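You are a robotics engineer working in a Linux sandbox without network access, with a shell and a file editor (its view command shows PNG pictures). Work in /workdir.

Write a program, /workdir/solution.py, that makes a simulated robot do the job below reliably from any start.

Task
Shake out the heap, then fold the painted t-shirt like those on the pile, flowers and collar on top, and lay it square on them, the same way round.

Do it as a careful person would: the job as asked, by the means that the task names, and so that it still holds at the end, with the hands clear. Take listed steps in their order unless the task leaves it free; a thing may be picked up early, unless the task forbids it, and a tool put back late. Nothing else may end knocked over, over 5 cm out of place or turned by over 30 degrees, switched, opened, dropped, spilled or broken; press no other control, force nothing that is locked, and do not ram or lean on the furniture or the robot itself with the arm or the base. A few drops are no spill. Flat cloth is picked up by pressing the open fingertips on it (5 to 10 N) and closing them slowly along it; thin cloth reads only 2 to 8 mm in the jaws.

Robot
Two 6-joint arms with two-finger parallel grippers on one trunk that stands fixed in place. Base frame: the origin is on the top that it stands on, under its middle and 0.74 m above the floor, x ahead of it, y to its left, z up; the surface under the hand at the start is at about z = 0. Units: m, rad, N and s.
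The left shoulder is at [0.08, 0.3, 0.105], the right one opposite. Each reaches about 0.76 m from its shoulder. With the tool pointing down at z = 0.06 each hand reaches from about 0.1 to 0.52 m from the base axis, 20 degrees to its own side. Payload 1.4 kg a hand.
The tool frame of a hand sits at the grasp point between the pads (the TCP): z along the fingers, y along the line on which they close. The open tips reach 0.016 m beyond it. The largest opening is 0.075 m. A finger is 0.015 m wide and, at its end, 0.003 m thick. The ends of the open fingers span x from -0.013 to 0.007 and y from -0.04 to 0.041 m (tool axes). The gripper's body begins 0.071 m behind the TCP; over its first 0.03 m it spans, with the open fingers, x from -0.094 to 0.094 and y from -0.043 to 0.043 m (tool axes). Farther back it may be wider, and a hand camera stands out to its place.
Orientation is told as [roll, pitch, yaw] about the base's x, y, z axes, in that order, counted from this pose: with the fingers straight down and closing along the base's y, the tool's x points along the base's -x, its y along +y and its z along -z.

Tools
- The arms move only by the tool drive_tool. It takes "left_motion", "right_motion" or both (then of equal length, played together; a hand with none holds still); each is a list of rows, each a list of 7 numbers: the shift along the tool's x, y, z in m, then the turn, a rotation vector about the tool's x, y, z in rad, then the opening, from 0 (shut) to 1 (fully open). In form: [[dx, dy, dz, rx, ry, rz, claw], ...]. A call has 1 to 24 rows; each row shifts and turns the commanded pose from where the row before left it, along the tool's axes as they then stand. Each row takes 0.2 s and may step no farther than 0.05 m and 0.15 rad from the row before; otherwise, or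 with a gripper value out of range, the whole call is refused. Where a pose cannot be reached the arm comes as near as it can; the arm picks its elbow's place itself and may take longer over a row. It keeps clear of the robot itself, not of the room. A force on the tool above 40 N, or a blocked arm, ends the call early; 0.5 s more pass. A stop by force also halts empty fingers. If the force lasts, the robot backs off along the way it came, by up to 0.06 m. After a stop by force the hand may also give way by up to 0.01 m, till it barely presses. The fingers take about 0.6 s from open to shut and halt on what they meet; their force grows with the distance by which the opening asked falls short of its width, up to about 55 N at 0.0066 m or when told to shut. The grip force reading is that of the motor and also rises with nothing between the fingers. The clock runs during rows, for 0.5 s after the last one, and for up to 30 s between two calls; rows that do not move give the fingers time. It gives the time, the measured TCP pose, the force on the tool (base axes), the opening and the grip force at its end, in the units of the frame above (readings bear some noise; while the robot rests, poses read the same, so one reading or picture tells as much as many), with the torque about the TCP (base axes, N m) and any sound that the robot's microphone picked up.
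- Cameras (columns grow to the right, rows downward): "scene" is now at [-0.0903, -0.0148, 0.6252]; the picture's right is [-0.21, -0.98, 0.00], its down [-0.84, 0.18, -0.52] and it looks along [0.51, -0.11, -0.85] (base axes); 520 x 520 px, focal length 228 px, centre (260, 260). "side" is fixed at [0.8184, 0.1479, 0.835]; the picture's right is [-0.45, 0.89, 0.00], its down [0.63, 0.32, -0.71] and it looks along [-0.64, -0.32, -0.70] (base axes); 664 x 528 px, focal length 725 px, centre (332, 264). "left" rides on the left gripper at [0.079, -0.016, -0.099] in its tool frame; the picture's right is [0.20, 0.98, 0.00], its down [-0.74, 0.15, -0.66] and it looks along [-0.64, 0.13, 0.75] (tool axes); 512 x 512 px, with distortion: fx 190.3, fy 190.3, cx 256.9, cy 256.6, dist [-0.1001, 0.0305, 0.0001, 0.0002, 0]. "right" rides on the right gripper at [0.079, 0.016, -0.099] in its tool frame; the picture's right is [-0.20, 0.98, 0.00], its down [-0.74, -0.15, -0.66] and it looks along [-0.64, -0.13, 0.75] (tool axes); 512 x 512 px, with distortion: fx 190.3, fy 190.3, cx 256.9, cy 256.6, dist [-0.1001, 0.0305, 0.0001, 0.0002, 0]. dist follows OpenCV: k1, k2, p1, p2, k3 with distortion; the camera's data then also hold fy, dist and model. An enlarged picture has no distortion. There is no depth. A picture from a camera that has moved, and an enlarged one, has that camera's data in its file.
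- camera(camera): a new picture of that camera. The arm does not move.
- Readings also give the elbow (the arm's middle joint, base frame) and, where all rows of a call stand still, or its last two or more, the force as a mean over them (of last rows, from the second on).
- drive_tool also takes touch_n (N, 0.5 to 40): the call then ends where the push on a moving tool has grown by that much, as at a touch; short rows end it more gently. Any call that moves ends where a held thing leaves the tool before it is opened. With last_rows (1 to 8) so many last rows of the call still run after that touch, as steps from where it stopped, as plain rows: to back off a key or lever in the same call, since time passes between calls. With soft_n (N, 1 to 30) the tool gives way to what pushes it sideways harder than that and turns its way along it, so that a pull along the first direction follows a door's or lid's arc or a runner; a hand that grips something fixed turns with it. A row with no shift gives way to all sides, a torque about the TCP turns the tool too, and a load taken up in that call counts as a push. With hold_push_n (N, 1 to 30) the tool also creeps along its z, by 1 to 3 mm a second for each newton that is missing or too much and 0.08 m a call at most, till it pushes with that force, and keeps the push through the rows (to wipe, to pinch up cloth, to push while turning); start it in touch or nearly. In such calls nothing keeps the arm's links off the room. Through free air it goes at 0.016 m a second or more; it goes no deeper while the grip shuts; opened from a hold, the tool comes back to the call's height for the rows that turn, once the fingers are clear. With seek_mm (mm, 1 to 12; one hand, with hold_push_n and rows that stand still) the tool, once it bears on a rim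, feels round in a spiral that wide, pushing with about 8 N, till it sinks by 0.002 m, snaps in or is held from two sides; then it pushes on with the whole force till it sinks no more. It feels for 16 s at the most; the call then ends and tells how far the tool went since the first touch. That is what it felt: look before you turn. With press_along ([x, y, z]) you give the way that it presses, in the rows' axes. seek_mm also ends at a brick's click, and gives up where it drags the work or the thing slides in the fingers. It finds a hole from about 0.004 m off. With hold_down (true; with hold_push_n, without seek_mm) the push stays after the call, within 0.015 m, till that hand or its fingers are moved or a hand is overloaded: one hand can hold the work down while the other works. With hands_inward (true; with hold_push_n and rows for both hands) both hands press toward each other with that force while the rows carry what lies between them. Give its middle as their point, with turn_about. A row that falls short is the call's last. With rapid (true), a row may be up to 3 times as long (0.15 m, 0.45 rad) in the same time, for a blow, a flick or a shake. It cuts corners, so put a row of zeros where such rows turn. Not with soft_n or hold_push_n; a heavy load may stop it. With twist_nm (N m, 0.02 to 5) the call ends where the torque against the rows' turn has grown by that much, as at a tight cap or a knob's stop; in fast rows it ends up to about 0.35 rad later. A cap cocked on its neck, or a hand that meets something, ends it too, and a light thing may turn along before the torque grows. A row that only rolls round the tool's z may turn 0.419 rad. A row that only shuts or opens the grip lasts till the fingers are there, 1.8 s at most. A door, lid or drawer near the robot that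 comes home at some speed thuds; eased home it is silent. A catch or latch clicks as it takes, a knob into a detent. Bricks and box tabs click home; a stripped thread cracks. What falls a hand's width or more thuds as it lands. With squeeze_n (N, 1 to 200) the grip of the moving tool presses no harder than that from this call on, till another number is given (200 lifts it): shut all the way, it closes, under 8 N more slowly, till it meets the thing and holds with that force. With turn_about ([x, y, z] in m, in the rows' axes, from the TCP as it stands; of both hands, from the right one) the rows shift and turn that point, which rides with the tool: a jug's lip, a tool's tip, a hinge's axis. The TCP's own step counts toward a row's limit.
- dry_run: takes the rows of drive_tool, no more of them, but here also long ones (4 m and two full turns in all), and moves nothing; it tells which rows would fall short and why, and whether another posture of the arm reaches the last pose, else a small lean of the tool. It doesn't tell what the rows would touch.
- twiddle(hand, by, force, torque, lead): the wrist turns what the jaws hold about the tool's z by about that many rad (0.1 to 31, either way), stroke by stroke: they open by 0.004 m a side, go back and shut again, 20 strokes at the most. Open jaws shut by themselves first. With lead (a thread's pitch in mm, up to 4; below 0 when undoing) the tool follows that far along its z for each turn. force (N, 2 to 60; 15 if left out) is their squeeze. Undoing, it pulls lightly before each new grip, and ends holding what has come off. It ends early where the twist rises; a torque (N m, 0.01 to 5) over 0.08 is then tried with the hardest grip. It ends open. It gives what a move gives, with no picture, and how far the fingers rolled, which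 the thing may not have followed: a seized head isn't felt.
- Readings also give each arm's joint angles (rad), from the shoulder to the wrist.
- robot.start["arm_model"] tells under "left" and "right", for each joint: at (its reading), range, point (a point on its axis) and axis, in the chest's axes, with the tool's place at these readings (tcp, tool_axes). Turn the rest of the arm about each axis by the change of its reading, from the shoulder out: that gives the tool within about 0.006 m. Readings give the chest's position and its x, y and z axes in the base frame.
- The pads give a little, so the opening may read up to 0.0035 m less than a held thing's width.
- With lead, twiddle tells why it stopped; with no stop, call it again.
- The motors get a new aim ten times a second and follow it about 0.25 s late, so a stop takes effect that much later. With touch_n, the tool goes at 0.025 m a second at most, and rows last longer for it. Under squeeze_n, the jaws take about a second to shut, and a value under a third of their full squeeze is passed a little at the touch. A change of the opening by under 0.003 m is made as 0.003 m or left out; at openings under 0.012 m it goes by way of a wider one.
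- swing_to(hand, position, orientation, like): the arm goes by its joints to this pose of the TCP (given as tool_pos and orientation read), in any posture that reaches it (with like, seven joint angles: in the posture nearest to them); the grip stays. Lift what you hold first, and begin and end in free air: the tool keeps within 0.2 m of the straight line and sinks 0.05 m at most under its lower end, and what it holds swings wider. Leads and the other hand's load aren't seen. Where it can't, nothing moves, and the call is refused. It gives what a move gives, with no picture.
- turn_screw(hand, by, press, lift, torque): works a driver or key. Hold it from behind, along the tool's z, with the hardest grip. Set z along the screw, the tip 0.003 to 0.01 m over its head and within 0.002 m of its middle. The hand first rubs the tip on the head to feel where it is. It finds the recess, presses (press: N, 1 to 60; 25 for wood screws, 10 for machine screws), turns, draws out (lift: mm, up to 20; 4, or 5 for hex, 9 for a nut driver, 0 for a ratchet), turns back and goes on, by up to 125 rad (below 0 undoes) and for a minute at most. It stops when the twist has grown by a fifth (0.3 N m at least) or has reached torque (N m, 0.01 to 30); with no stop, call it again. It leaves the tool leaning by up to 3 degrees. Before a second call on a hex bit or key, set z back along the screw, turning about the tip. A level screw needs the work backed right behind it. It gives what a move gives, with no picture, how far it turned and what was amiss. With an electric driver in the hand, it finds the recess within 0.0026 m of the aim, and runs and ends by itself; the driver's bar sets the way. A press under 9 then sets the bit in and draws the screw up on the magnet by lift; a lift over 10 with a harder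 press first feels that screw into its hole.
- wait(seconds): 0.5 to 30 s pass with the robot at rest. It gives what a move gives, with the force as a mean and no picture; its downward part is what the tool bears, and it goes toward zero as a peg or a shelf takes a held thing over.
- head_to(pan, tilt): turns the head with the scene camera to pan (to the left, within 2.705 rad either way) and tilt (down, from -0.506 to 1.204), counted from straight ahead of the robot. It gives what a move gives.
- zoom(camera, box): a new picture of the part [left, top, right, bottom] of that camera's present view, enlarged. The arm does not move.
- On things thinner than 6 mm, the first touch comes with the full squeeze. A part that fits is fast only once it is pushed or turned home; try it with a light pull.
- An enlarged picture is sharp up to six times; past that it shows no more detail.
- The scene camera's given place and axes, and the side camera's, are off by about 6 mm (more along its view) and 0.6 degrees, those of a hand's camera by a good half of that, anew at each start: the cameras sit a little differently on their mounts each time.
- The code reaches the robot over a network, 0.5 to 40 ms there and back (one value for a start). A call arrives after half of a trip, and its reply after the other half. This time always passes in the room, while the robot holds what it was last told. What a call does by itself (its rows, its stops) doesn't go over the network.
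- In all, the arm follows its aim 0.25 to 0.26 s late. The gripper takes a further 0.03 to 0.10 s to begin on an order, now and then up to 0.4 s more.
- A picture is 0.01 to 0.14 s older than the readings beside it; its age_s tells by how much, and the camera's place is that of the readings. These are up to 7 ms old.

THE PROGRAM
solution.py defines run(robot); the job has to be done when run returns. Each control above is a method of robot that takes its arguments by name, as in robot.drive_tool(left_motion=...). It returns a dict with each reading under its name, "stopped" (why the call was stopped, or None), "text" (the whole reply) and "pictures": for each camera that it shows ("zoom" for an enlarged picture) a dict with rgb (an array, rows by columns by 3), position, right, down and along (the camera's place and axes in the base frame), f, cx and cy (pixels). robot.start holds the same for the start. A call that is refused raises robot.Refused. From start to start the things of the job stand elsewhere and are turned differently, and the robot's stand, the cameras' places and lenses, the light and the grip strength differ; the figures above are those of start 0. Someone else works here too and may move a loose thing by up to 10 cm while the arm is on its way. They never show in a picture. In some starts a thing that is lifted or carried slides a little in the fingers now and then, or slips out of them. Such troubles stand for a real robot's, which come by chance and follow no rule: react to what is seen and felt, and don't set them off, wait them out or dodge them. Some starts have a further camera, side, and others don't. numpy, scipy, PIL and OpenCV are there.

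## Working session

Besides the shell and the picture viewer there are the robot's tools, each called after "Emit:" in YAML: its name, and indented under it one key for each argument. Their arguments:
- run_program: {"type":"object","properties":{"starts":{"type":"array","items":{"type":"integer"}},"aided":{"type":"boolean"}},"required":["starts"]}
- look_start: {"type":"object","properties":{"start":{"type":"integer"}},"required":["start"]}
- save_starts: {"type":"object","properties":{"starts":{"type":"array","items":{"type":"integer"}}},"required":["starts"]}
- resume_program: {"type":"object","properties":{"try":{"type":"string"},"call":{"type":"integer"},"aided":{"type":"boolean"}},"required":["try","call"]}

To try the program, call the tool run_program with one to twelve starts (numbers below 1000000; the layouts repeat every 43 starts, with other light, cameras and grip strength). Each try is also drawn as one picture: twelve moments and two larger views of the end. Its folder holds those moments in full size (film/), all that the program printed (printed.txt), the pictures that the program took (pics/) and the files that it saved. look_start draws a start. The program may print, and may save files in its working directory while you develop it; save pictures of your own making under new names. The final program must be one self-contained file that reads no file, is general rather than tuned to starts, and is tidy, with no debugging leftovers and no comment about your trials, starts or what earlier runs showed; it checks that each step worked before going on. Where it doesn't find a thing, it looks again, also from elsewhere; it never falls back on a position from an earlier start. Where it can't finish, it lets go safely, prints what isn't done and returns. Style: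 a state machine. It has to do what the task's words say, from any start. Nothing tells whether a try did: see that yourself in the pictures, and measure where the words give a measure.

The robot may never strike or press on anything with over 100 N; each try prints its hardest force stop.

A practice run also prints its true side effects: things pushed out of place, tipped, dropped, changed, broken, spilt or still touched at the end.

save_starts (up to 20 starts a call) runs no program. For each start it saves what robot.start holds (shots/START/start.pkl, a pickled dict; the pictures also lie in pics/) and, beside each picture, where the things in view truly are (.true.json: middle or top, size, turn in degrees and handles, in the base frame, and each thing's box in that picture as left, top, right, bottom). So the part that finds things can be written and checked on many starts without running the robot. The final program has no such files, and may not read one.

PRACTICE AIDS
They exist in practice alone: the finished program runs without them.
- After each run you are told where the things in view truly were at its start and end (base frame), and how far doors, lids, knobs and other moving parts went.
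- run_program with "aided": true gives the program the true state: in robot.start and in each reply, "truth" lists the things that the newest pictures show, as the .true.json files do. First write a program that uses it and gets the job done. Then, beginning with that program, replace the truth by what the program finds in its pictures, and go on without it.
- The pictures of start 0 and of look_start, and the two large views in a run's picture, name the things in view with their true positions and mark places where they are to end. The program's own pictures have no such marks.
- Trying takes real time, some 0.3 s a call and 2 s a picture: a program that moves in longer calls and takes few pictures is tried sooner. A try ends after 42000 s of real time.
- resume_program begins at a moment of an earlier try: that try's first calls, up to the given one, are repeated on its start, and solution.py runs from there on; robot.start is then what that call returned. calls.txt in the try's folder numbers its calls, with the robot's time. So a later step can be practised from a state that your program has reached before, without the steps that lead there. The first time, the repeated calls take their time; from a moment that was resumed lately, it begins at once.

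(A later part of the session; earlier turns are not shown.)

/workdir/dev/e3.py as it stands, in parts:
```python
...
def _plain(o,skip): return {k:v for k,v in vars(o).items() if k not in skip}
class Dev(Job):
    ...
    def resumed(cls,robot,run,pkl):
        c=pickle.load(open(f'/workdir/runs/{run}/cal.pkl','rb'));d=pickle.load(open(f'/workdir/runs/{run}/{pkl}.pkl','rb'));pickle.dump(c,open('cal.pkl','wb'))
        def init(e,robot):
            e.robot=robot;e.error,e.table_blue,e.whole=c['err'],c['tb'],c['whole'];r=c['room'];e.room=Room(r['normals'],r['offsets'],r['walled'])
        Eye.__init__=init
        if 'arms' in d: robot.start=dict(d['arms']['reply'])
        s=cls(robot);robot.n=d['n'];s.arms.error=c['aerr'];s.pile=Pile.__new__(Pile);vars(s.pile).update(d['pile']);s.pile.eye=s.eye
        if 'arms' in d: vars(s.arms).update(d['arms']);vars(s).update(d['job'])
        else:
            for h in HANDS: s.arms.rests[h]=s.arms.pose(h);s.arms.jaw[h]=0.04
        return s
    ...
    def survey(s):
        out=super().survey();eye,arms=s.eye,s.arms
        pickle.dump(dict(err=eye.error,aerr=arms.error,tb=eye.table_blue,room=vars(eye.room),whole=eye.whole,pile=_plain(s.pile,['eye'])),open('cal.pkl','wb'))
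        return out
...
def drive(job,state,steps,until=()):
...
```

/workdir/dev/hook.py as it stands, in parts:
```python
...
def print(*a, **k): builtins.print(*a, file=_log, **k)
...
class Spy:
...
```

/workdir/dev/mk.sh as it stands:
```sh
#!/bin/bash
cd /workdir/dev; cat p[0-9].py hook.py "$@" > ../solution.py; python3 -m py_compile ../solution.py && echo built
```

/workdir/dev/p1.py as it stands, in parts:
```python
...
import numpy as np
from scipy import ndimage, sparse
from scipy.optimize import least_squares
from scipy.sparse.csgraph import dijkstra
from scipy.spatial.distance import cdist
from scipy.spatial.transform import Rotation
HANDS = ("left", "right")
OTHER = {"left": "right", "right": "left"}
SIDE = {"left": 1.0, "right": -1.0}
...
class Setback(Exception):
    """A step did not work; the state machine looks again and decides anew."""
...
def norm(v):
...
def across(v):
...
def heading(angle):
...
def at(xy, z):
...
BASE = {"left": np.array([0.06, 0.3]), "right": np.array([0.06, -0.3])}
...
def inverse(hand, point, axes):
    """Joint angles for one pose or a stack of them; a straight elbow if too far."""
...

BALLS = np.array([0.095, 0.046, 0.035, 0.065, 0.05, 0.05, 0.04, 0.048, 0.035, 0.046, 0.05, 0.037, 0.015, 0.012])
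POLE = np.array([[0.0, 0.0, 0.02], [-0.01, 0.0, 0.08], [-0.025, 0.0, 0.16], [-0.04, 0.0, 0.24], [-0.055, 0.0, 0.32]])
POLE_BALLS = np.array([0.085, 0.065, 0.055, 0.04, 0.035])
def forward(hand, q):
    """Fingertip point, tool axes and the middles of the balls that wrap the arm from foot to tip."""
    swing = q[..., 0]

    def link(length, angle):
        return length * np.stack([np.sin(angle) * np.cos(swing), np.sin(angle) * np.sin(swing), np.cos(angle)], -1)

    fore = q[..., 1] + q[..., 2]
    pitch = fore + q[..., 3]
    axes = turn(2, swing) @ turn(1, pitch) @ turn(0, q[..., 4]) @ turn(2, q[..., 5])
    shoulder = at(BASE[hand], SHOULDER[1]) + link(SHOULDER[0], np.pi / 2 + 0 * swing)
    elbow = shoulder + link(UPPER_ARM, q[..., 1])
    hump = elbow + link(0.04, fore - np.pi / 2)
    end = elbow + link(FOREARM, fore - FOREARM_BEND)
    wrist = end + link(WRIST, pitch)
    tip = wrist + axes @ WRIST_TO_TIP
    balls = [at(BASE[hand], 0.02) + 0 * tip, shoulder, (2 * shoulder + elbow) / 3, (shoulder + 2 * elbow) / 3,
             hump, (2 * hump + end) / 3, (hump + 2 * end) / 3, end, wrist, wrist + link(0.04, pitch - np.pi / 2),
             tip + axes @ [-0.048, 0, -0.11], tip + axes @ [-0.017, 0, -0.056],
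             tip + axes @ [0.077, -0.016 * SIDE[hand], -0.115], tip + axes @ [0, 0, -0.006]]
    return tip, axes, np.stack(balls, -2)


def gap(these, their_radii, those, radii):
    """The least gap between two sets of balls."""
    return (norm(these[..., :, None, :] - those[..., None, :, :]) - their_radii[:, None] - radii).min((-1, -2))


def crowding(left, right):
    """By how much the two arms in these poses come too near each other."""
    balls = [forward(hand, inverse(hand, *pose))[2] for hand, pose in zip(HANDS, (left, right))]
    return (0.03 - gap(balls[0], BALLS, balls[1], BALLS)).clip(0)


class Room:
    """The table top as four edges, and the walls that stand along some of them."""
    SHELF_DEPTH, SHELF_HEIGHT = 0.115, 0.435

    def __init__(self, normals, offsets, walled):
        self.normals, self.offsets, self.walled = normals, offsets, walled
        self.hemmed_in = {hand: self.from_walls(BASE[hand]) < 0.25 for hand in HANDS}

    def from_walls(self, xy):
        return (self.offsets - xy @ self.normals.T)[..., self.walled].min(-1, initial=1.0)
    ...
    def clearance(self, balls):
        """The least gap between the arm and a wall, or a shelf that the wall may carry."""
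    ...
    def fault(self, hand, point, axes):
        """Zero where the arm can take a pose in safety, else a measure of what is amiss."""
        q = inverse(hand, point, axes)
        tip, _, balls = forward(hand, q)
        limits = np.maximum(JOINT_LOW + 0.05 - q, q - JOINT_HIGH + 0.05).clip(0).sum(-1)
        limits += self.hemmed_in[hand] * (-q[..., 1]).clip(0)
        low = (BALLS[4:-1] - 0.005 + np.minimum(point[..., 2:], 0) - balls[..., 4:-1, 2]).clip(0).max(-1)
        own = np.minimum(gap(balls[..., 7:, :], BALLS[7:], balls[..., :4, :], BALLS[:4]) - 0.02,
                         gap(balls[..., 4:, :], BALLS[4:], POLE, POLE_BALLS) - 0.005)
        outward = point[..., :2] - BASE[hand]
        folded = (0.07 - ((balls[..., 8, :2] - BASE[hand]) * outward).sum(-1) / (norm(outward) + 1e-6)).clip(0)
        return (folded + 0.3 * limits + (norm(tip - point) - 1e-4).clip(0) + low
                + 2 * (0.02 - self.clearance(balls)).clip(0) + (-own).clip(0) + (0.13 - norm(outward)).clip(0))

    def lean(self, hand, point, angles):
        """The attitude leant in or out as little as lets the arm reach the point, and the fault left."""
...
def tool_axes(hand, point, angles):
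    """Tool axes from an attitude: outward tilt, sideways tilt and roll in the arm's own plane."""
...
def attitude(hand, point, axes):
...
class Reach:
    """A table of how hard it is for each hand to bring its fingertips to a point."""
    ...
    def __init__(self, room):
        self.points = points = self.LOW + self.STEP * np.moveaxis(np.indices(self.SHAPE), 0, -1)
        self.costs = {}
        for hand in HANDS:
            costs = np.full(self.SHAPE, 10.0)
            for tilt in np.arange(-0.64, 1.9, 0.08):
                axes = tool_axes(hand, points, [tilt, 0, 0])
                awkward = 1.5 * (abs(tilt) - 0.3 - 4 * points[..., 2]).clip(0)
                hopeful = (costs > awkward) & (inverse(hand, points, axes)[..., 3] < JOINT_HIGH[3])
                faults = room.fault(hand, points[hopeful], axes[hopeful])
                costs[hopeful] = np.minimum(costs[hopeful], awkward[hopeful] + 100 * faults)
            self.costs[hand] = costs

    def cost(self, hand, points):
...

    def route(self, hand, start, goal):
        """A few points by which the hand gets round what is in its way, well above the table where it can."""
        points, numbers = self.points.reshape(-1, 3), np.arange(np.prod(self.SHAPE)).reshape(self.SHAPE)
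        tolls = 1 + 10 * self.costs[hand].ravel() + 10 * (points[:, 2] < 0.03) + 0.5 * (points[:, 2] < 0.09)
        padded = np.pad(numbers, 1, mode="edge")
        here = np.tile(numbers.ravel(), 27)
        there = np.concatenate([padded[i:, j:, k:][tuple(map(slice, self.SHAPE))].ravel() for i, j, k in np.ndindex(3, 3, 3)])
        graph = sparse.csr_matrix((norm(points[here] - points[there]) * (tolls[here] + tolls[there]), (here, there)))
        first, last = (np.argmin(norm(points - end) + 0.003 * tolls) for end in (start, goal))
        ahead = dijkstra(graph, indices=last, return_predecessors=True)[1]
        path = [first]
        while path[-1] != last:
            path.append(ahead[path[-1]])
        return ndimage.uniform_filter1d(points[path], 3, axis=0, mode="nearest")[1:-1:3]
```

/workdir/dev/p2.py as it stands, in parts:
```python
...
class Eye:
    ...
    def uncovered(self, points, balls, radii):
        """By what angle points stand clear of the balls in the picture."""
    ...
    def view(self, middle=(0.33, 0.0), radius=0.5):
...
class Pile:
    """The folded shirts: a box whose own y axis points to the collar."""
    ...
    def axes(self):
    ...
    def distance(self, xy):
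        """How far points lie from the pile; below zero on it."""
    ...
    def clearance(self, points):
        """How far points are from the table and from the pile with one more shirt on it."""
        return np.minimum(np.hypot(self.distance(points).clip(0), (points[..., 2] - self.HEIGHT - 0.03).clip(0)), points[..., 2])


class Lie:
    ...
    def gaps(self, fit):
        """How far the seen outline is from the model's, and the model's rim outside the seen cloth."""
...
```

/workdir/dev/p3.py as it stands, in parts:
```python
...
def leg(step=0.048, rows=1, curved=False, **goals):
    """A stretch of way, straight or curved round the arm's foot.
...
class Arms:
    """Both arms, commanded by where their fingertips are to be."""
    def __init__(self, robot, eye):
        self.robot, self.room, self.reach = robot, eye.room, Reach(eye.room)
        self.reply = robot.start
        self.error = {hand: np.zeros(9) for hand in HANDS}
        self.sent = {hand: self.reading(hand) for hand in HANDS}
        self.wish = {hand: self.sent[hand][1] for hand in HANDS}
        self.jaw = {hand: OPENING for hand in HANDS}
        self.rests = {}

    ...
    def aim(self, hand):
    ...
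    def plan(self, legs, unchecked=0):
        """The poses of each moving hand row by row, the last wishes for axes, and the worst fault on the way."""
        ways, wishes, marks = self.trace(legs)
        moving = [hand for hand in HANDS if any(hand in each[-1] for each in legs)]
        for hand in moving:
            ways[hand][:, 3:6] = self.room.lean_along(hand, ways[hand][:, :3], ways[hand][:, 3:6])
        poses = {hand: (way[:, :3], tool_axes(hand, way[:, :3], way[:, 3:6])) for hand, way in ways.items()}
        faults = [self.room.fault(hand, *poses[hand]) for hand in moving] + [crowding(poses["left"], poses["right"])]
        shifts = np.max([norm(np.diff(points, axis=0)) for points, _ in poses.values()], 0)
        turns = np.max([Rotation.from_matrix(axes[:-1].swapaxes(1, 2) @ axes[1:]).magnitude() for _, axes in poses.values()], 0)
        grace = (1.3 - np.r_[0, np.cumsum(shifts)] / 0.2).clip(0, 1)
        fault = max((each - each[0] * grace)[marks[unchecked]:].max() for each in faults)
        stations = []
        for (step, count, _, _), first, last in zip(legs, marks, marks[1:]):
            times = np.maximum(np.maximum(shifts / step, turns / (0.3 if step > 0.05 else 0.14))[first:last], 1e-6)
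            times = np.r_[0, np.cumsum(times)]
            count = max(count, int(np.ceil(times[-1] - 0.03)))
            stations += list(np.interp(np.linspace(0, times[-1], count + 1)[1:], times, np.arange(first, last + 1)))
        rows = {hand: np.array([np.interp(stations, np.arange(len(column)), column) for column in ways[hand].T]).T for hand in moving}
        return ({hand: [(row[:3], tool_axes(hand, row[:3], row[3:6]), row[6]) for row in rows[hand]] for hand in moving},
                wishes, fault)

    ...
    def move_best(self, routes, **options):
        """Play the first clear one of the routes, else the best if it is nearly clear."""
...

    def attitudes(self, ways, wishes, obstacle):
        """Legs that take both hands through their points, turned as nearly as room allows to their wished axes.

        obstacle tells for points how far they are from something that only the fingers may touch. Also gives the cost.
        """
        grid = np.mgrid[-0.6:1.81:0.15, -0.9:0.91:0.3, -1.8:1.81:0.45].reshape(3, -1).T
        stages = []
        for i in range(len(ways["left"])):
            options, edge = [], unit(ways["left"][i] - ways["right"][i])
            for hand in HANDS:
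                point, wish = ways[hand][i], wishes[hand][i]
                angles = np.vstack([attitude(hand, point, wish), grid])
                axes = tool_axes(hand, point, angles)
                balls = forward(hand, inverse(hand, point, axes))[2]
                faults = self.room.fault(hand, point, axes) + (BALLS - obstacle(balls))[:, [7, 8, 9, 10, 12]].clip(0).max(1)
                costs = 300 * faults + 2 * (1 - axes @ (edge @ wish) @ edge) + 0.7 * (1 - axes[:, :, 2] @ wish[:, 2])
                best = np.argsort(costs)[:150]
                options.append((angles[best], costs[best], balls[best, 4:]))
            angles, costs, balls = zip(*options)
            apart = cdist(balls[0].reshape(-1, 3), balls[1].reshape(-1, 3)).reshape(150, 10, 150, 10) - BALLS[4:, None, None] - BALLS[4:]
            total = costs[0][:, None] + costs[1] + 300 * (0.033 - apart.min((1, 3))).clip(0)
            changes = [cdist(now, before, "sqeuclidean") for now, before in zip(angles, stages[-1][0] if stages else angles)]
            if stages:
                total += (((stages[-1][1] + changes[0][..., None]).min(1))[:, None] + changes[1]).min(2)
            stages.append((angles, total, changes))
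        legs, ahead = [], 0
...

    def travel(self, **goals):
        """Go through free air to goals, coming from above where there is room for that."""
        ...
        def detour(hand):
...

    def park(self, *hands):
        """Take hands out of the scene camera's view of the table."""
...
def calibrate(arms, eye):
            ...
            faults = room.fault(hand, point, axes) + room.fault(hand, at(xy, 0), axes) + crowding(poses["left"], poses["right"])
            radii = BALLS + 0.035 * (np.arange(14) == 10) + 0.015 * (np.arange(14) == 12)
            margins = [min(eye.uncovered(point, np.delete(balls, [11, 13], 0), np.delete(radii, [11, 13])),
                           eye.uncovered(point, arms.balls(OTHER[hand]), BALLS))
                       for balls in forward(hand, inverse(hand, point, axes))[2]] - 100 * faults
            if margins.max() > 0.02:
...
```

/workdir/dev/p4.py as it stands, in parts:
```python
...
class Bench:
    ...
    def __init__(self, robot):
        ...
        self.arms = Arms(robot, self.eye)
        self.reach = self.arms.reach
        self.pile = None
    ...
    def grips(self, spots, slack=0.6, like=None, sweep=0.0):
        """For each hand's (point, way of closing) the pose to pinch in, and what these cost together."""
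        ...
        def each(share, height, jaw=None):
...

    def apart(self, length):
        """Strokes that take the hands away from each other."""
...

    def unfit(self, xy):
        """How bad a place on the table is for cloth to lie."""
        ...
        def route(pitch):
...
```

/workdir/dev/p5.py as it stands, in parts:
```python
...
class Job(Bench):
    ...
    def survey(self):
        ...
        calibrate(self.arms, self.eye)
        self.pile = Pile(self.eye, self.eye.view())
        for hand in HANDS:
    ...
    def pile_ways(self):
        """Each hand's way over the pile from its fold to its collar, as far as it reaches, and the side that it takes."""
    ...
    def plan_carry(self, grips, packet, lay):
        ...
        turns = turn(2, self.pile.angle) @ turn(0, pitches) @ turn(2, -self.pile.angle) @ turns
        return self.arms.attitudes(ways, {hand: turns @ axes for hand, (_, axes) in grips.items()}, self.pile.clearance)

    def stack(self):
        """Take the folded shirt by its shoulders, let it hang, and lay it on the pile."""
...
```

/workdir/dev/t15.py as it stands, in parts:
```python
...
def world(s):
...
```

View /workdir/dev/m.png

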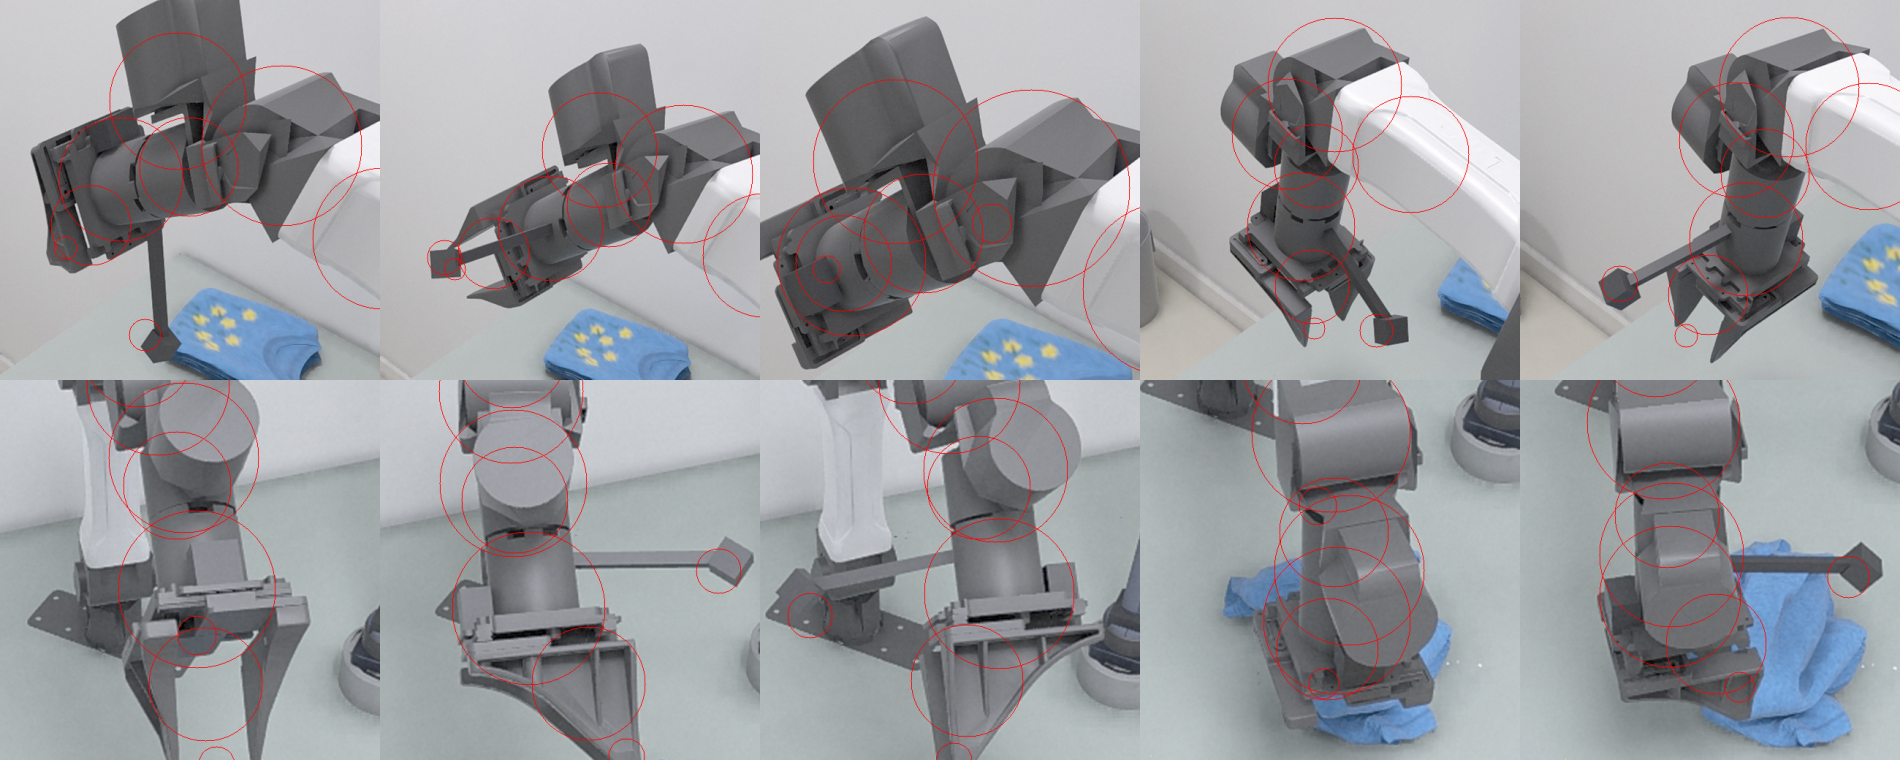

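```bash
cd /workdir/dev; python3 - <<'E'
s=open('p1.py').read()
s=s.replace('''BALLS = np.array([0.095, 0.046, 0.035, 0.065, 0.05, 0.05, 0.04, 0.048, 0.035, 0.046, 0.05, 0.037, 0.015, 0.012])
''','''# Balls wrap each arm from foot to wrist and then the hand: motor, plate, camera stalk, camera, fingers and tips.
HAND = np.array([(-0.046, 0.0, -0.135, 0.036), *[(x, y, -0.092, 0.028) for x in (-0.075, -0.018) for y in (-0.025, 0.025)],
                 (0.035, -0.011, -0.128, 0.016), (0.085, -0.017, -0.125, 0.019), (-0.017, 0.0, -0.056, 0.037), (0.0, 0.0, -0.006, 0.012)])
BALLS = np.r_[0.095, 0.046, 0.035, 0.065, 0.05, 0.05, 0.04, 0.05, 0.038, 0.04, HAND[:, 3]]
''')
old=s[s.index("             hump, (2 * hump + end)"):s.index("def gap(")]
s=s.replace(old,'''             hump, (2 * hump + end) / 3, (hump + 2 * end) / 3, end, wrist, wrist + link(0.06, pitch - np.pi / 2)]
    return tip, axes, np.concatenate([np.stack(balls, -2), tip[..., None, :] + HAND[:, :3] * [1, SIDE[hand], 1] @ axes.swapaxes(-1, -2)], -2)


''')
old=s[s.index("def crowding("):s.index("class Room:")]
s=s.replace(old,'''def apart(left, right):
    """The least gap between the two arms in these poses."""
    balls = [forward(hand, inverse(hand, *pose))[2] for hand, pose in zip(HANDS, (left, right))]
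    return gap(balls[0], BALLS, balls[1], BALLS)


def crowding(left, right):
    """Zero where the two arms keep well clear of each other, else a measure of how near they come."""
    return 1.5 * (0.026 - apart(left, right)).clip(0)


''')
open('p1.py','w').write(s)
s=open('p3.py').read()
s=s.replace("[:, [7, 8, 9, 10, 12]].clip(0).max(1)","[:, 7:-2].clip(0).max(1)")
s=s.replace('''            apart = cdist(balls[0].reshape(-1, 3), balls[1].reshape(-1, 3)).reshape(150, 10, 150, 10) - BALLS[4:, None, None] - BALLS[4:]
            total = costs[0][:, None] + costs[1] + 300 * (0.033 - apart.min((1, 3))).clip(0)
''','''            gaps = cdist(balls[0].reshape(-1, 3), balls[1].reshape(-1, 3)).reshape(balls[0].shape[:2] * 2) - BALLS[4:, None, None] - BALLS[4:]
            total = costs[0][:, None] + costs[1] + 400 * (0.03 - gaps.min((1, 3))).clip(0)
''')
s=s.replace('''            radii = BALLS + 0.035 * (np.arange(14) == 10) + 0.015 * (np.arange(14) == 12)
            margins = [min(eye.uncovered(point, np.delete(balls, [11, 13], 0), np.delete(radii, [11, 13])),
                           eye.uncovered(point, arms.balls(OTHER[hand]), BALLS))
''','''            margins = [min(eye.uncovered(point, balls[:-2], BALLS[:-2] + 0.012), eye.uncovered(point, arms.balls(OTHER[hand]), BALLS))
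''')
s=s.replace('''        stations = []
        for (step, count, _, _), first, last in zip(legs, marks, marks[1:]):
            times = np.maximum(np.maximum(shifts / step, turns / (0.3 if step > 0.05 else 0.14))[first:last], 1e-6)
''','''        stations, careful = [], 0.6 * ndimage.minimum_filter1d(apart(poses["left"], poses["right"]), 7)[1:].clip(0.04)
        for (step, count, _, _), first, last in zip(legs, marks, marks[1:]):
            steps = np.minimum(step, careful + 2 * (careful - 0.04).clip(0))
            times = np.maximum(np.maximum(shifts / steps, turns / np.where(steps > 0.05, 0.3, 0.14))[first:last], 1e-6)
''')
open('p3.py','w').write(s)
s=open('p4.py').read()
old=s[s.index("    def apart(self, length):"):s.index("    def unfit(")]
s=s.replace(old,'')
open('p4.py','w').write(s)
E
sed -i 's/^def gap(these, their_radii, those, radii):/&/' p1.py; python3 t23.py
```

```text
(no output)
```

View /workdir/dev/m.png

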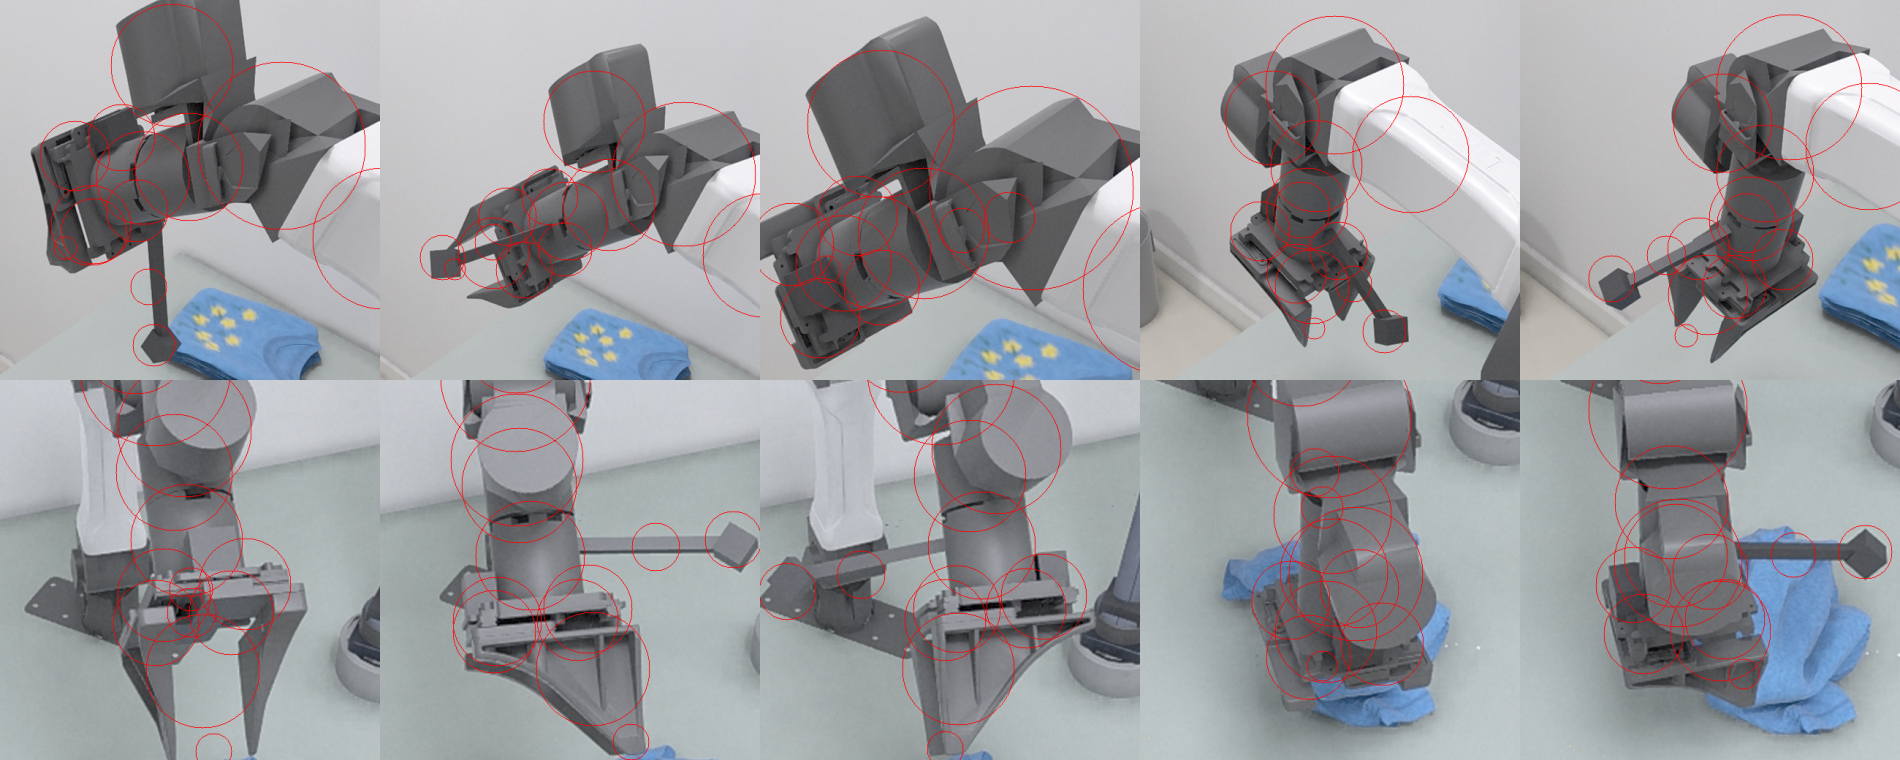

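```bash
cd /workdir/dev; cat t15.py; cat > t24.py <<'E'
from t15 import *
import time
j=world(int(sys.argv[1]));print(j.pile.middle,np.degrees(j.pile.angle))
lay,sides=j.pile_ways();print(sides)
xs=np.arange(0.52,0.13,-0.05);ys=np.arange(0.3,-0.31,-0.06)
t=time.time()
for deg in map(int,sys.argv[2:]):
    c=heading(np.radians(deg));ex=-across(c)
    print('outward',deg,'   required | other');print('     ',' '.join(f'{y:4.2f}'[-4:] for y in ys))
    for x in xs:
        rows=[]
        for sg in(1,-1):
            rows.append(' '.join('%4.1f'%min(j.grips({h:(at(np.array([x,y])-sg*s*0.075*ex,0),c) for h,s in sides.items()},0.4,sweep=0.02)[1],99) for y in ys).replace('99.0','   .'))
        print(f'{x:.2f} ',' | '.join(rows))
print(time.time()-t)
E
python3 t24.py 21 90 135 180 -90 -45
```

```text
exec(open('lib.py').read())
import time
class Stub: pass
def world(s):
    st=load(f'../shots/{s}/start.pkl');r=Stub();r.start=st
    room,_=find_table(st['pictures']['scene'])
    t=true_pile(s);p=Pile.__new__(Pile);p.middle=np.array(t['centre'][:2]);p.size=np.array([0.189,0.229]);p.angle=np.radians(t['yaw'])
    b=Job.__new__(Job);b.room=room;b.grid=Eye.GRID;e=Eye.__new__(Eye);e.room=room;e.whole=st['pictures']['scene'];e.error=np.zeros(6);b.eye=e;b.arms=Arms(r,e);b.reach=b.arms.reach;b.holding=set();b.pile=p
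    return b,t
if __name__=='__main__':
  for s in range(33):
    b,t=world(s)
    o=np.argsort(bearing(b.room.normals))
    print(s,b.pile.middle,np.degrees(b.pile.angle).round(),[(int(np.degrees(bearing(b.room.normals[k]))),round(b.room.offsets[k],2),'W' if b.room.walled[k] else '') for k in o if b.room.normals[k,0]>-0.5].__repr__().replace('np.float64',''),[round(float(b.room.clearance(b.arms.balls(h))),3) for h in HANDS])Traceback (most recent call last):
  File "/workdir/dev/t24.py", line 3, in <module>
    j=world(int(sys.argv[1]));print(j.pile.middle,np.degrees(j.pile.angle))
                                    ^^^^^^
AttributeError: 'tuple' object has no attribute 'pile'
```

```bash
cd /workdir/dev; sed -i 's/j=world(int(sys.argv\[1\]))/j,_=world(int(sys.argv[1]))/' t24.py; python3 t24.py 21 90 135 180 -90 -45
```

```text
[0.613 0.212] -176.0
{'left': -1, 'right': 1}
outward 90    required | other
      0.30 0.24 0.18 0.12 0.06 0.00 0.06 0.12 0.18 0.24 0.30
0.52     .    .    .    .  2.3  2.3  2.7 12.1    .    .    . |    .    .    .    .  2.7  2.5  2.2  2.2  2.4  2.6    .
0.47     .    .    .    .  1.9  2.3  2.2  2.4 12.1    .    . |    .    .    .    .  2.5  2.4  2.0  2.0  2.1  2.4 12.1
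0.42     .    .  1.9  1.8  1.6  2.2  1.9  2.3  4.3 12.9    . |    .    .  2.5  2.3  2.1  1.9  1.9  1.8  1.9  2.1  2.5
0.37   2.6  2.0  1.7  1.4  1.1  1.3  1.4  2.2  2.5  3.8    . |    . 13.4  2.4  2.4  1.8  1.4  1.3  1.2  1.5  1.9  3.0
0.32   2.9  2.3  1.7  1.3  0.9  0.8  0.9  1.3  2.1  3.6 41.1 |    .  2.8  2.0  1.7  1.2  0.7  0.8  0.8  1.5  2.0  2.9
0.27  11.0  2.2  1.5  1.1  0.7  0.6  0.6  0.9  1.8  3.2 39.6 | 12.6  3.0  1.6  1.3  0.7  0.5  0.6  0.7  1.1  2.3  6.7
0.22  62.4 36.8  2.0  5.2  0.7  0.7  0.6  0.7  1.7 53.4    . |    .    .  2.7  0.8  0.6  0.6  0.7  0.8  6.0 30.3 58.4
0.17     . 81.0 23.2  4.5 10.1 28.4  4.7  0.7 11.6    .    . |    .    . 81.9  0.7  0.6 15.1  6.7  0.7 18.7 71.0    .
outward 135    required | other
      0.30 0.24 0.18 0.12 0.06 0.00 0.06 0.12 0.18 0.24 0.30
0.52  11.4    .    .    .    .  1.4  1.8  2.1  2.9 32.8    . |    .    .    .    .    . 24.3  5.8 10.9 14.1    .    .
0.47   1.5    .    .    .    .  0.9  1.4  1.6  2.0  2.6    . |    .    .    .    .    . 57.0  4.0  3.5 12.9 16.5    .
0.42   1.2  0.9  0.6  0.6  0.7  0.7  0.8  1.2  1.7  2.2 12.1 |    .    . 74.4 52.4 52.8 53.8 14.8  8.2 12.2 11.9    .
0.37   1.2  0.7  0.5  0.5  0.6  0.6  0.7  1.1  1.6  1.9  9.5 |    .    . 60.3 32.8 41.7 50.6 44.1  6.9  3.5  3.4 12.3
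0.32   1.1  0.7  0.5  0.5  0.5  0.6  1.0  1.0  1.7  2.1 15.5 |    . 62.1 19.8 12.2 20.6 41.1 46.2 18.8  2.9  3.0 12.2
0.27   1.2  0.7  0.5  0.5  0.6  0.6  0.8  1.0  1.4  6.9 28.1 |    . 19.8  2.5  2.0 15.3 27.9 31.1 17.1  2.7  5.3 20.3
0.22  30.4  0.8  0.5  0.6  0.7  0.8  0.9  1.0 15.6    .    . |    .  5.4  1.8  4.7 33.4 31.4 19.9 23.4 12.8 36.8 46.1
0.17  76.9 21.1  0.9  0.7  1.7  1.7  1.9  2.1    .    .    . |    . 81.1  2.6  2.9 11.8 24.1 11.8 21.8 48.7 86.5 95.1
outward 180    required | other
      0.30 0.24 0.18 0.12 0.06 0.00 0.06 0.12 0.18 0.24 0.30
0.52     .    .    .    .    .    .  0.9  1.1  1.3  1.7 37.6 |    .    .    .    .    .    . 47.8 43.9    .    .    .
0.47   1.7  1.3  0.9  0.9  0.8  0.9  0.8  0.9  0.9  1.4 14.7 |    .    . 30.5 33.3 37.7 47.2 37.7 33.3 30.5    .    .
0.42   1.3  1.0  0.8  0.8  0.9  0.9  0.9  0.9  0.9  1.3  1.9 |    .    . 27.8 24.5 30.0 42.5 30.0 24.5 27.8    .    .
0.37   1.0  0.8  0.7  0.9  0.9  0.9  0.9  0.9  1.1  1.4  1.7 |    . 28.5 25.6 18.1 20.6 58.7 20.6 18.1 25.6 28.5    .
0.32   0.8  0.8  0.7  0.9  0.8  0.8  1.0  1.1  1.3  1.6  2.1 |    . 29.2 25.4 23.2 29.6 57.3 29.6 23.2 24.3 27.0    .
0.27   0.8  0.6  0.7  0.8  0.8  1.1  1.0  1.2  1.3  1.8  6.7 |    . 32.8 30.1 26.9 59.2 62.0 59.2 26.0 20.8 26.4    .
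0.22   0.6  0.6  0.7  0.8  0.8  1.2  1.3  1.3  1.4  2.1  7.8 | 61.7 39.3 33.1 38.3 58.6 58.1 58.6 35.9 24.8 30.4 62.2
0.17  43.7    .    .  1.2  1.5  1.3  1.4  1.3    .    . 75.2 |    . 52.6 35.1 25.9 46.5 53.8 46.5 24.9 33.4 52.6    .
outward -90    required | other
      0.30 0.24 0.18 0.12 0.06 0.00 0.06 0.12 0.18 0.24 0.30
0.52     .    .    .    .  2.7  2.3  2.3  2.3  2.4 12.3    . |    .    .    .    .  2.2  2.5  2.7 26.4    .    .    .
0.47     .    .    .    .  2.2  2.3  1.9  2.0  2.2  2.6    . |    .    .    .    .  2.0  2.4  2.5  2.7 66.9    .    .
0.42     .    .  2.3  2.1  1.9  2.2  1.6  1.8  1.9  2.3 12.3 |    .    .  1.9  1.8  1.9  1.9  2.1  3.0  6.6    .    .
0.37     .  2.7  2.2  2.2  1.4  1.3  1.1  1.4  1.8  2.4  9.7 |  2.1  1.7  1.5  1.2  1.3  1.4  1.8  2.2  2.9 34.6    .
0.32  12.6  2.8  2.2  1.3  0.9  0.8  0.9  1.3  1.7  2.9 11.8 |  2.3  1.9  1.5  0.8  0.8  0.7  1.2  1.8  2.8 14.6    .
0.27   3.0  3.0  1.4  0.9  0.6  0.6  0.7  1.0  1.9  2.7 14.2 | 10.2  1.5  1.4  0.7  0.6  0.5  0.7  1.7  2.5  6.4 87.4
0.22     . 53.2  1.3  0.7  0.6  0.7  0.7  0.9  2.0 37.2 63.8 | 58.2 30.1 11.4  0.8  0.7  0.6  0.6  1.2  3.2    .    .
0.17     .    . 10.1  0.6  3.3 22.9  2.9  1.3 23.3 81.4    . |    . 70.8 18.0  0.8  6.8 26.8  0.6  1.4 81.9    .    .
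outward -45    required | other
      0.30 0.24 0.18 0.12 0.06 0.00 0.06 0.12 0.18 0.24 0.30
0.52     .    .    .    .    . 23.6 16.2 19.2 30.8    .    . | 11.6    .    .    .    .  1.8  2.1  2.5 12.6    .    .
0.47     .    .    .    .    .  9.0  4.3 12.2 17.7    .    . |  1.7    .    .    .    .  1.4  1.6  2.2  2.5 12.9    .
0.42     .    . 53.5 55.1 56.4 30.8  4.0  3.3 14.6 16.5    . |  1.1  0.8  0.7  0.7  0.7  1.1  1.4  1.5  2.1  2.7    .
0.37     . 83.8 52.8 41.2 51.4 54.3 16.3  4.2  6.1 10.3    . |  0.9  0.6  0.5  0.6  0.6  0.7  0.8  1.4  1.8  2.3 26.3
0.32     . 70.7 29.1 24.9 30.3 50.4 35.8  3.2  3.2  3.1    . |  0.8  0.5  0.5  0.5  0.5  0.6  1.0  1.1  1.7  9.1 16.9
0.27     . 25.6 11.2  2.8 26.3 33.6 38.0  4.4  2.9  8.3 28.0 |  0.9  0.5  0.5  0.5  0.6  0.8  0.9  1.0  1.9  7.3 27.8
0.22  69.7  2.0  1.8 26.4 38.8 35.3 29.2  6.6 12.5 41.4 69.1 | 13.1  0.7  0.5  0.6  0.6  0.8  0.9  1.0  2.0 46.1 45.2
0.17     .  4.7  2.7 11.7  6.9 20.5 15.6 11.9 48.7 87.7    . | 61.7  5.7  0.8  0.7  0.8  1.7  1.9  1.6    .    .    .
168.402756690979
```

```bash
cd /workdir/dev; cat > r.py <<'E'
CAMS=('fold_half','stack')
def run(robot):
    job=Dev.resumed(Spy(robot),'023_start21','k004_stack')
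    drive(job,job.stack,2)
E
./mk.sh e3.py r.py; time python3 fr.py 023_start21/k004_stack | cut -c1-600
```

```text
built
STATE stack call 166 t 0 wall 3
TRUTH [[0.24, 0.192, 0.03], [0.17, 0.172, 0.005], [0.199, 0.099, 0.005], [0.273, 0.117, 0.005]] [0.177, 0.183, 0.002] 0.26 0.054
LOOK stack  area 0.041 pile [0.623 0.218] 184
KEEP k001_stack 167
BOX [0.244 0.11 ] 32.0 [0.201 0.207]
CARRY 0.840953675468806 16.155751360417764 0.0 [[[0.2, 0.3, -1.8], [0.2, 0.3, -1.8], [0.3, 0.3, -1.8], [0.5, 0.3, -1.8], [0.6, 0.6, -1.8], [0.8, 0.9, -1.8], [1.0, 0.9, -1.8], [1.2, 0.6, -1.8], [1.2, 0.6, -1.8], [1.0, 0.6, -1.8], [0.9, 0.3, -1.4], [0.9, 0.3, -1.4]], [[0.2, -0.0, 1.3], [0.3, -0.0, 1.3], [0.3, -0.0, 1.3], [0.5, -0.3, 1.3], [0.6, -0.3, 1.3], [0.9, -0.3, 1.3], [1.2, -0.3, 1.8], [1.6, -0.0, 1.8], [1.6, -0.0, 1.8], [1.6, -0.3, 1.8], [1.5, -0.6, 1.8], [1.4, -0.9, 1.8]]]
PINCH {'left': (array([0.28 , 0.199]), array([-0.01,  0.21, -1.51])), 'right': (array([0.14, 0.13]), array([ 0.  , -0.  ,  1.35]))}
  faults [0.073, 0.102, 0.071, 0.059, 0.051, 0.121, 0.084, 0.093, 0.071, 0.051, 0.06, 0.077, 0.092, 0.095] {'left': array([0.26, 0.21, 0.06]), 'right': array([0.14, 0.16, 0.06])}
SETBACK the arms have no clear way
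STATE recover call 167 t 0 wall 4

real	0m4.416s
user	0m4.265s
sys	0m0.345s
```

```bash
cd /workdir/dev; python3 - <<'E'
s=open('p1.py').read()
old=s[s.index("    def route(self, hand, start, goal):"):]
s=s.replace("\n"+old,"")
s=s.replace("self.points = points = self.LOW","points = self.LOW")
s=s.replace("from scipy import ndimage, sparse","from scipy import ndimage").replace("from scipy.sparse.csgraph import dijkstra\n","")
s=s.replace('''        self.hemmed_in = {hand: self.from_walls(BASE[hand]) < 0.25 for hand in HANDS}
''','''        self.hemmed_in = {hand: self.from_walls(BASE[hand]) < 0.25 for hand in HANDS}
        self.pile = None
''')
s=s.replace('''.clip(0).max(-1)
        own = ''','''.clip(0).max(-1)
        if self.pile:
            low += (BALLS[7:-2] - self.pile.clearance(balls[..., 7:-2, :])).clip(0).max(-1)
        own = ''')
open('p1.py','w').write(s)
s=open('p2.py').read()
s=s.replace('''        """How far points are from the table and from the pile with one more shirt on it."""
        return np.minimum(np.hypot(self.distance(points).clip(0), (points[..., 2] - self.HEIGHT - 0.03).clip(0)), points[..., 2])''','''        """How far points are from the pile with one more shirt on it."""
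        return np.hypot(self.distance(points).clip(0), (points[..., 2] - self.HEIGHT - 0.025).clip(0))''')
open('p2.py','w').write(s)
s=open('p3.py').read()
old=s[s.index("    def travel(self, **goals):"):s.index("    def park(")]
new='''    def detour(self, goals):
        """Legs by which the hands get round each other and the room, found by growing random trees from both ends."""
        poses = [{hand: self.aim(hand) for hand in HANDS}, {hand: goals.get(hand, self.aim(hand))[:2] for hand in HANDS}]
        ends = np.array([[np.r_[point, self.room.lean(hand, point, attitude(hand, point, axes))[0]]
                          for hand, (point, axes) in each.items()] for each in poses])
        scale, moving = np.array([1.0, 1.0, 1.0, 0.2, 0.2, 0.12]), np.array([[hand in goals] for hand in HANDS])

        def faults(states):
            pair = [(each[:, :3], tool_axes(hand, each[:, :3], each[:, 3:])) for hand, each in zip(HANDS, states.swapaxes(0, 1))]
            floor = (ends[:, None, :, 2] + 0.7 * norm(states[..., :2] - ends[:, None, :, :2])).min(0).clip(None, 0.085)
            return sum(map(self.room.fault, HANDS, *zip(*pair))) + crowding(*pair) + (floor - states[..., 2]).clip(0).sum(-1)

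        def advance(here, there):
            states = np.linspace(here, there, 2 + int(norm((there - here) * scale).max() / 0.015))
            grace = (1.3 - norm((states - ends[:, None]) * scale).max(-1) / 0.15).clip(0, 1)
            good = np.argmax(np.r_[faults(states) > 0.002 + end_faults @ grace, True])
            return states[good - 1 if good == len(states) else max(good - 2, 0)]

        def grow(tree, target):
            path = min(tree, key=lambda path: np.square((path[-1] - target) * scale).sum())
            tree.append([*path, advance(path[-1], target)])
            return tree[-1][-1]

        end_faults, trees, dice = faults(ends), [[[end]] for end in ends], np.random.default_rng(0)
        for count in range(500):
            target = ends[0] + dice.uniform(-0.3, 1.3, (2, 1)).clip(0, 1) * (ends[1] - ends[0])
            target += moving * dice.uniform(0, 0.14, (2, 1)) * dice.normal(size=(2, 6)) / scale
            reached = grow(trees[count % 2], target)
            if np.allclose(grow(trees[1 - count % 2], reached), reached):
                path = trees[0][-1] + trees[1][-1][-2::-1]
                while len(path) > 1:
                    path = next((path[i:] for i in range(len(path) - 1, 1, -1) if np.allclose(advance(path[0], path[i]), path[i])), path[1:])
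                    yield leg(0.06, **{hand: (state[:3], tool_axes(hand, state[:3], state[3:]), goals[hand][2])
                                       for hand, state in zip(HANDS, path[0]) if hand in goals})
                return
        raise Setback("the arms have no clear way")

    def travel(self, **goals):
        """Go through free air to goals, coming from above where there is room for that."""
        def routes():
            lifts = {hand: (at(self.aim(hand)[0], 0.09), None, None) for hand in goals if self.aim(hand)[0][2] < 0.07}
            overs = {hand: (at(point, max(0.09, point[2])), *rest) for hand, (point, *rest) in goals.items()}
            downs = {hand: goal for hand, goal in goals.items() if goal[0][2] < 0.09}
            yield [each for each in (leg(0.07, **lifts), leg(0.08, curved=True, **overs), leg(0.03, **downs)) if each[-1]]
            yield list(self.detour(goals))

        self.move_best(routes())

'''
s=s.replace(old,new)
s=s.replace("def attitudes(self, ways, wishes, obstacle):","def attitudes(self, ways, wishes):")
s=s.replace('''turned as nearly as room allows to their wished axes.

        obstacle tells for points how far they are from something that only the fingers may touch. Also gives the cost.
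        """''','''turned as nearly as room allows to their wished axes; their cost."""''')
s=s.replace("faults = self.room.fault(hand, point, axes) + (BALLS - obstacle(balls))[:, 7:-2].clip(0).max(1)\n                costs = 300 * faults +","costs = 300 * self.room.fault(hand, point, axes) +")
s=s.replace("self.robot, self.room, self.reach = robot, eye.room, Reach(eye.room)","self.robot, self.room = robot, eye.room")
open('p3.py','w').write(s)
s=open('p4.py').read()
s=s.replace("self.reach = self.arms.reach","self.reach = Reach(self.room)")
open('p4.py','w').write(s)
s=open('p5.py').read()
s=s.replace(", self.pile.clearance)",")").replace("self.pile = Pile(self.eye, self.eye.view())","self.pile = self.room.pile = Pile(self.eye, self.eye.view())")
open('p5.py','w').write(s)
s=open('e3.py').read()
s=s.replace("s.pile.eye=s.eye\n","s.pile.eye=s.eye;s.room.pile=s.pile\n").replace("room=vars(eye.room)","room=_plain(eye.room,['pile'])")
open('e3.py','w').write(s)
s=open('t15.py').read()
s=s.replace("b.reach=b.arms.reach","b.reach=Reach(room);room.pile=p")
open('t15.py','w').write(s)
E
./mk.sh e3.py r.py; time python3 fr.py 023_start21/k004_stack | cut -c1-200
```

```text
built
STATE stack call 166 t 0 wall 3
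TRUTH [[0.24, 0.192, 0.03], [0.17, 0.172, 0.005], [0.199, 0.099, 0.005], [0.273, 0.117, 0.005]] [0.177, 0.183, 0.002] 0.26 0.054
LOOK stack  area 0.041 pile [0.623 0.218] 184
KEEP k001_stack 167
BOX [0.244 0.11 ] 32.0 [0.201 0.207]
CARRY 0.840953675468806 16.155751360417764 0.0018756091437381224 [[[0.2, 0.3, -1.8], [0.2, 0.3, -1.8], [0.3, 0.3, -1.8], [0.5, 0.3, -1.8], [0.6, 0.6, -1.8], [0.8, 0.9, -1.8], [1.0, 0.9, -1.8], [1.2, 0
PINCH {'left': (array([0.28 , 0.199]), array([-0.01,  0.21, -1.51])), 'right': (array([0.14, 0.13]), array([ 0.  , -0.  ,  1.35]))}
  faults [0.073, 0.029] {'left': array([0.26, 0.21, 0.06]), 'right': array([0.14, 0.16, 0.06])}
SETBACK the arms have no clear way
STATE recover call 167 t 0 wall 5

real	0m4.867s
user	0m4.672s
sys	0m0.403s
```

```bash
cd /workdir/dev; cat > /tmp/dbg.py <<'E'
def run(robot):
    job=Dev.resumed(Spy(robot),'023_start21','k004_stack')
    op=Arms.plan
    def plan(s,legs,*a):
        out=op(s,legs,*a)
        w=out[0]
        if len(w)==2:
            print('PLAN',out[2],len(legs))
            for l,r in list(zip(w['left'],w['right']))[-6:]:
                print('   ',l[0],attitude('left',*l[:2]).round(1),r[0],attitude('right',*r[:2]).round(1),s.room.fault('left',*l[:2]).round(3),s.room.fault('right',*r[:2]).round(3),crowding(l[:2],r[:2]).round(3))
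        return out
    Arms.plan=plan
    drive(job,job.stack,1)
E
./mk.sh e3.py /tmp/dbg.py; python3 fr.py 023_start21/k004_stack | cut -c1-200 | sed -n '/PINCH/,$p' | head -40
```

```text
built
PINCH {'left': (array([0.28 , 0.199]), array([-0.01,  0.21, -1.51])), 'right': (array([0.14, 0.13]), array([ 0.  , -0.  ,  1.35]))}
PLAN 0.07292044379616956 2
    [0.273 0.22  0.098] [ 0.   0.2 -1.3] [0.206 0.147 0.098] [ 0.2 -0.   1.2] 0.0 0.0 0.067
    [0.268 0.217 0.095] [ 0.   0.2 -1.4] [0.184 0.151 0.096] [ 0.1 -0.   1.3] 0.0 0.0 0.074
    [0.263 0.214 0.093] [-0.   0.2 -1.4] [0.162 0.154 0.093] [ 0.1 -0.   1.3] 0.0 0.0 0.056
    [0.258 0.211 0.09 ] [-0.   0.2 -1.5] [0.139 0.155 0.09 ] [ 0.1 -0.   1.4] 0.0 0.0 0.026
    [0.258 0.211 0.072] [-0.   0.2 -1.5] [0.139 0.155 0.072] [0.  0.  1.4] 0.0 0.0 0.028
    [0.258 0.211 0.055] [-0.   0.2 -1.5] [0.139 0.155 0.055] [0.  0.  1.4] 0.0 0.0 0.029
PLAN 0.028945194342592018 2
    [0.32  0.291 0.078] [ 0.2  0.  -1. ] [0.097 0.097 0.092] [0.  0.5 1.5] 0.0 0.0 0.0
    [0.307 0.275 0.073] [ 0.1  0.1 -1.1] [0.105 0.109 0.085] [0.  0.4 1.5] 0.0 0.0 0.0
    [0.295 0.259 0.069] [ 0.1  0.1 -1.2] [0.114 0.12  0.077] [0.  0.3 1.5] 0.0 0.0 0.0
    [0.283 0.243 0.064] [ 0.1  0.1 -1.3] [0.122 0.132 0.07 ] [0.  0.2 1.4] 0.0 0.0 0.0
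    [0.27  0.227 0.06 ] [ 0.   0.2 -1.4] [0.131 0.144 0.062] [0.  0.1 1.4] 0.0 0.0 0.014
    [0.258 0.211 0.055] [-0.   0.2 -1.5] [0.139 0.155 0.055] [0.  0.  1.4] 0.0 0.0 0.029
  faults [0.073, 0.029] {'left': array([0.26, 0.21, 0.06]), 'right': array([0.14, 0.16, 0.06])}
SETBACK the arms have no clear way
```

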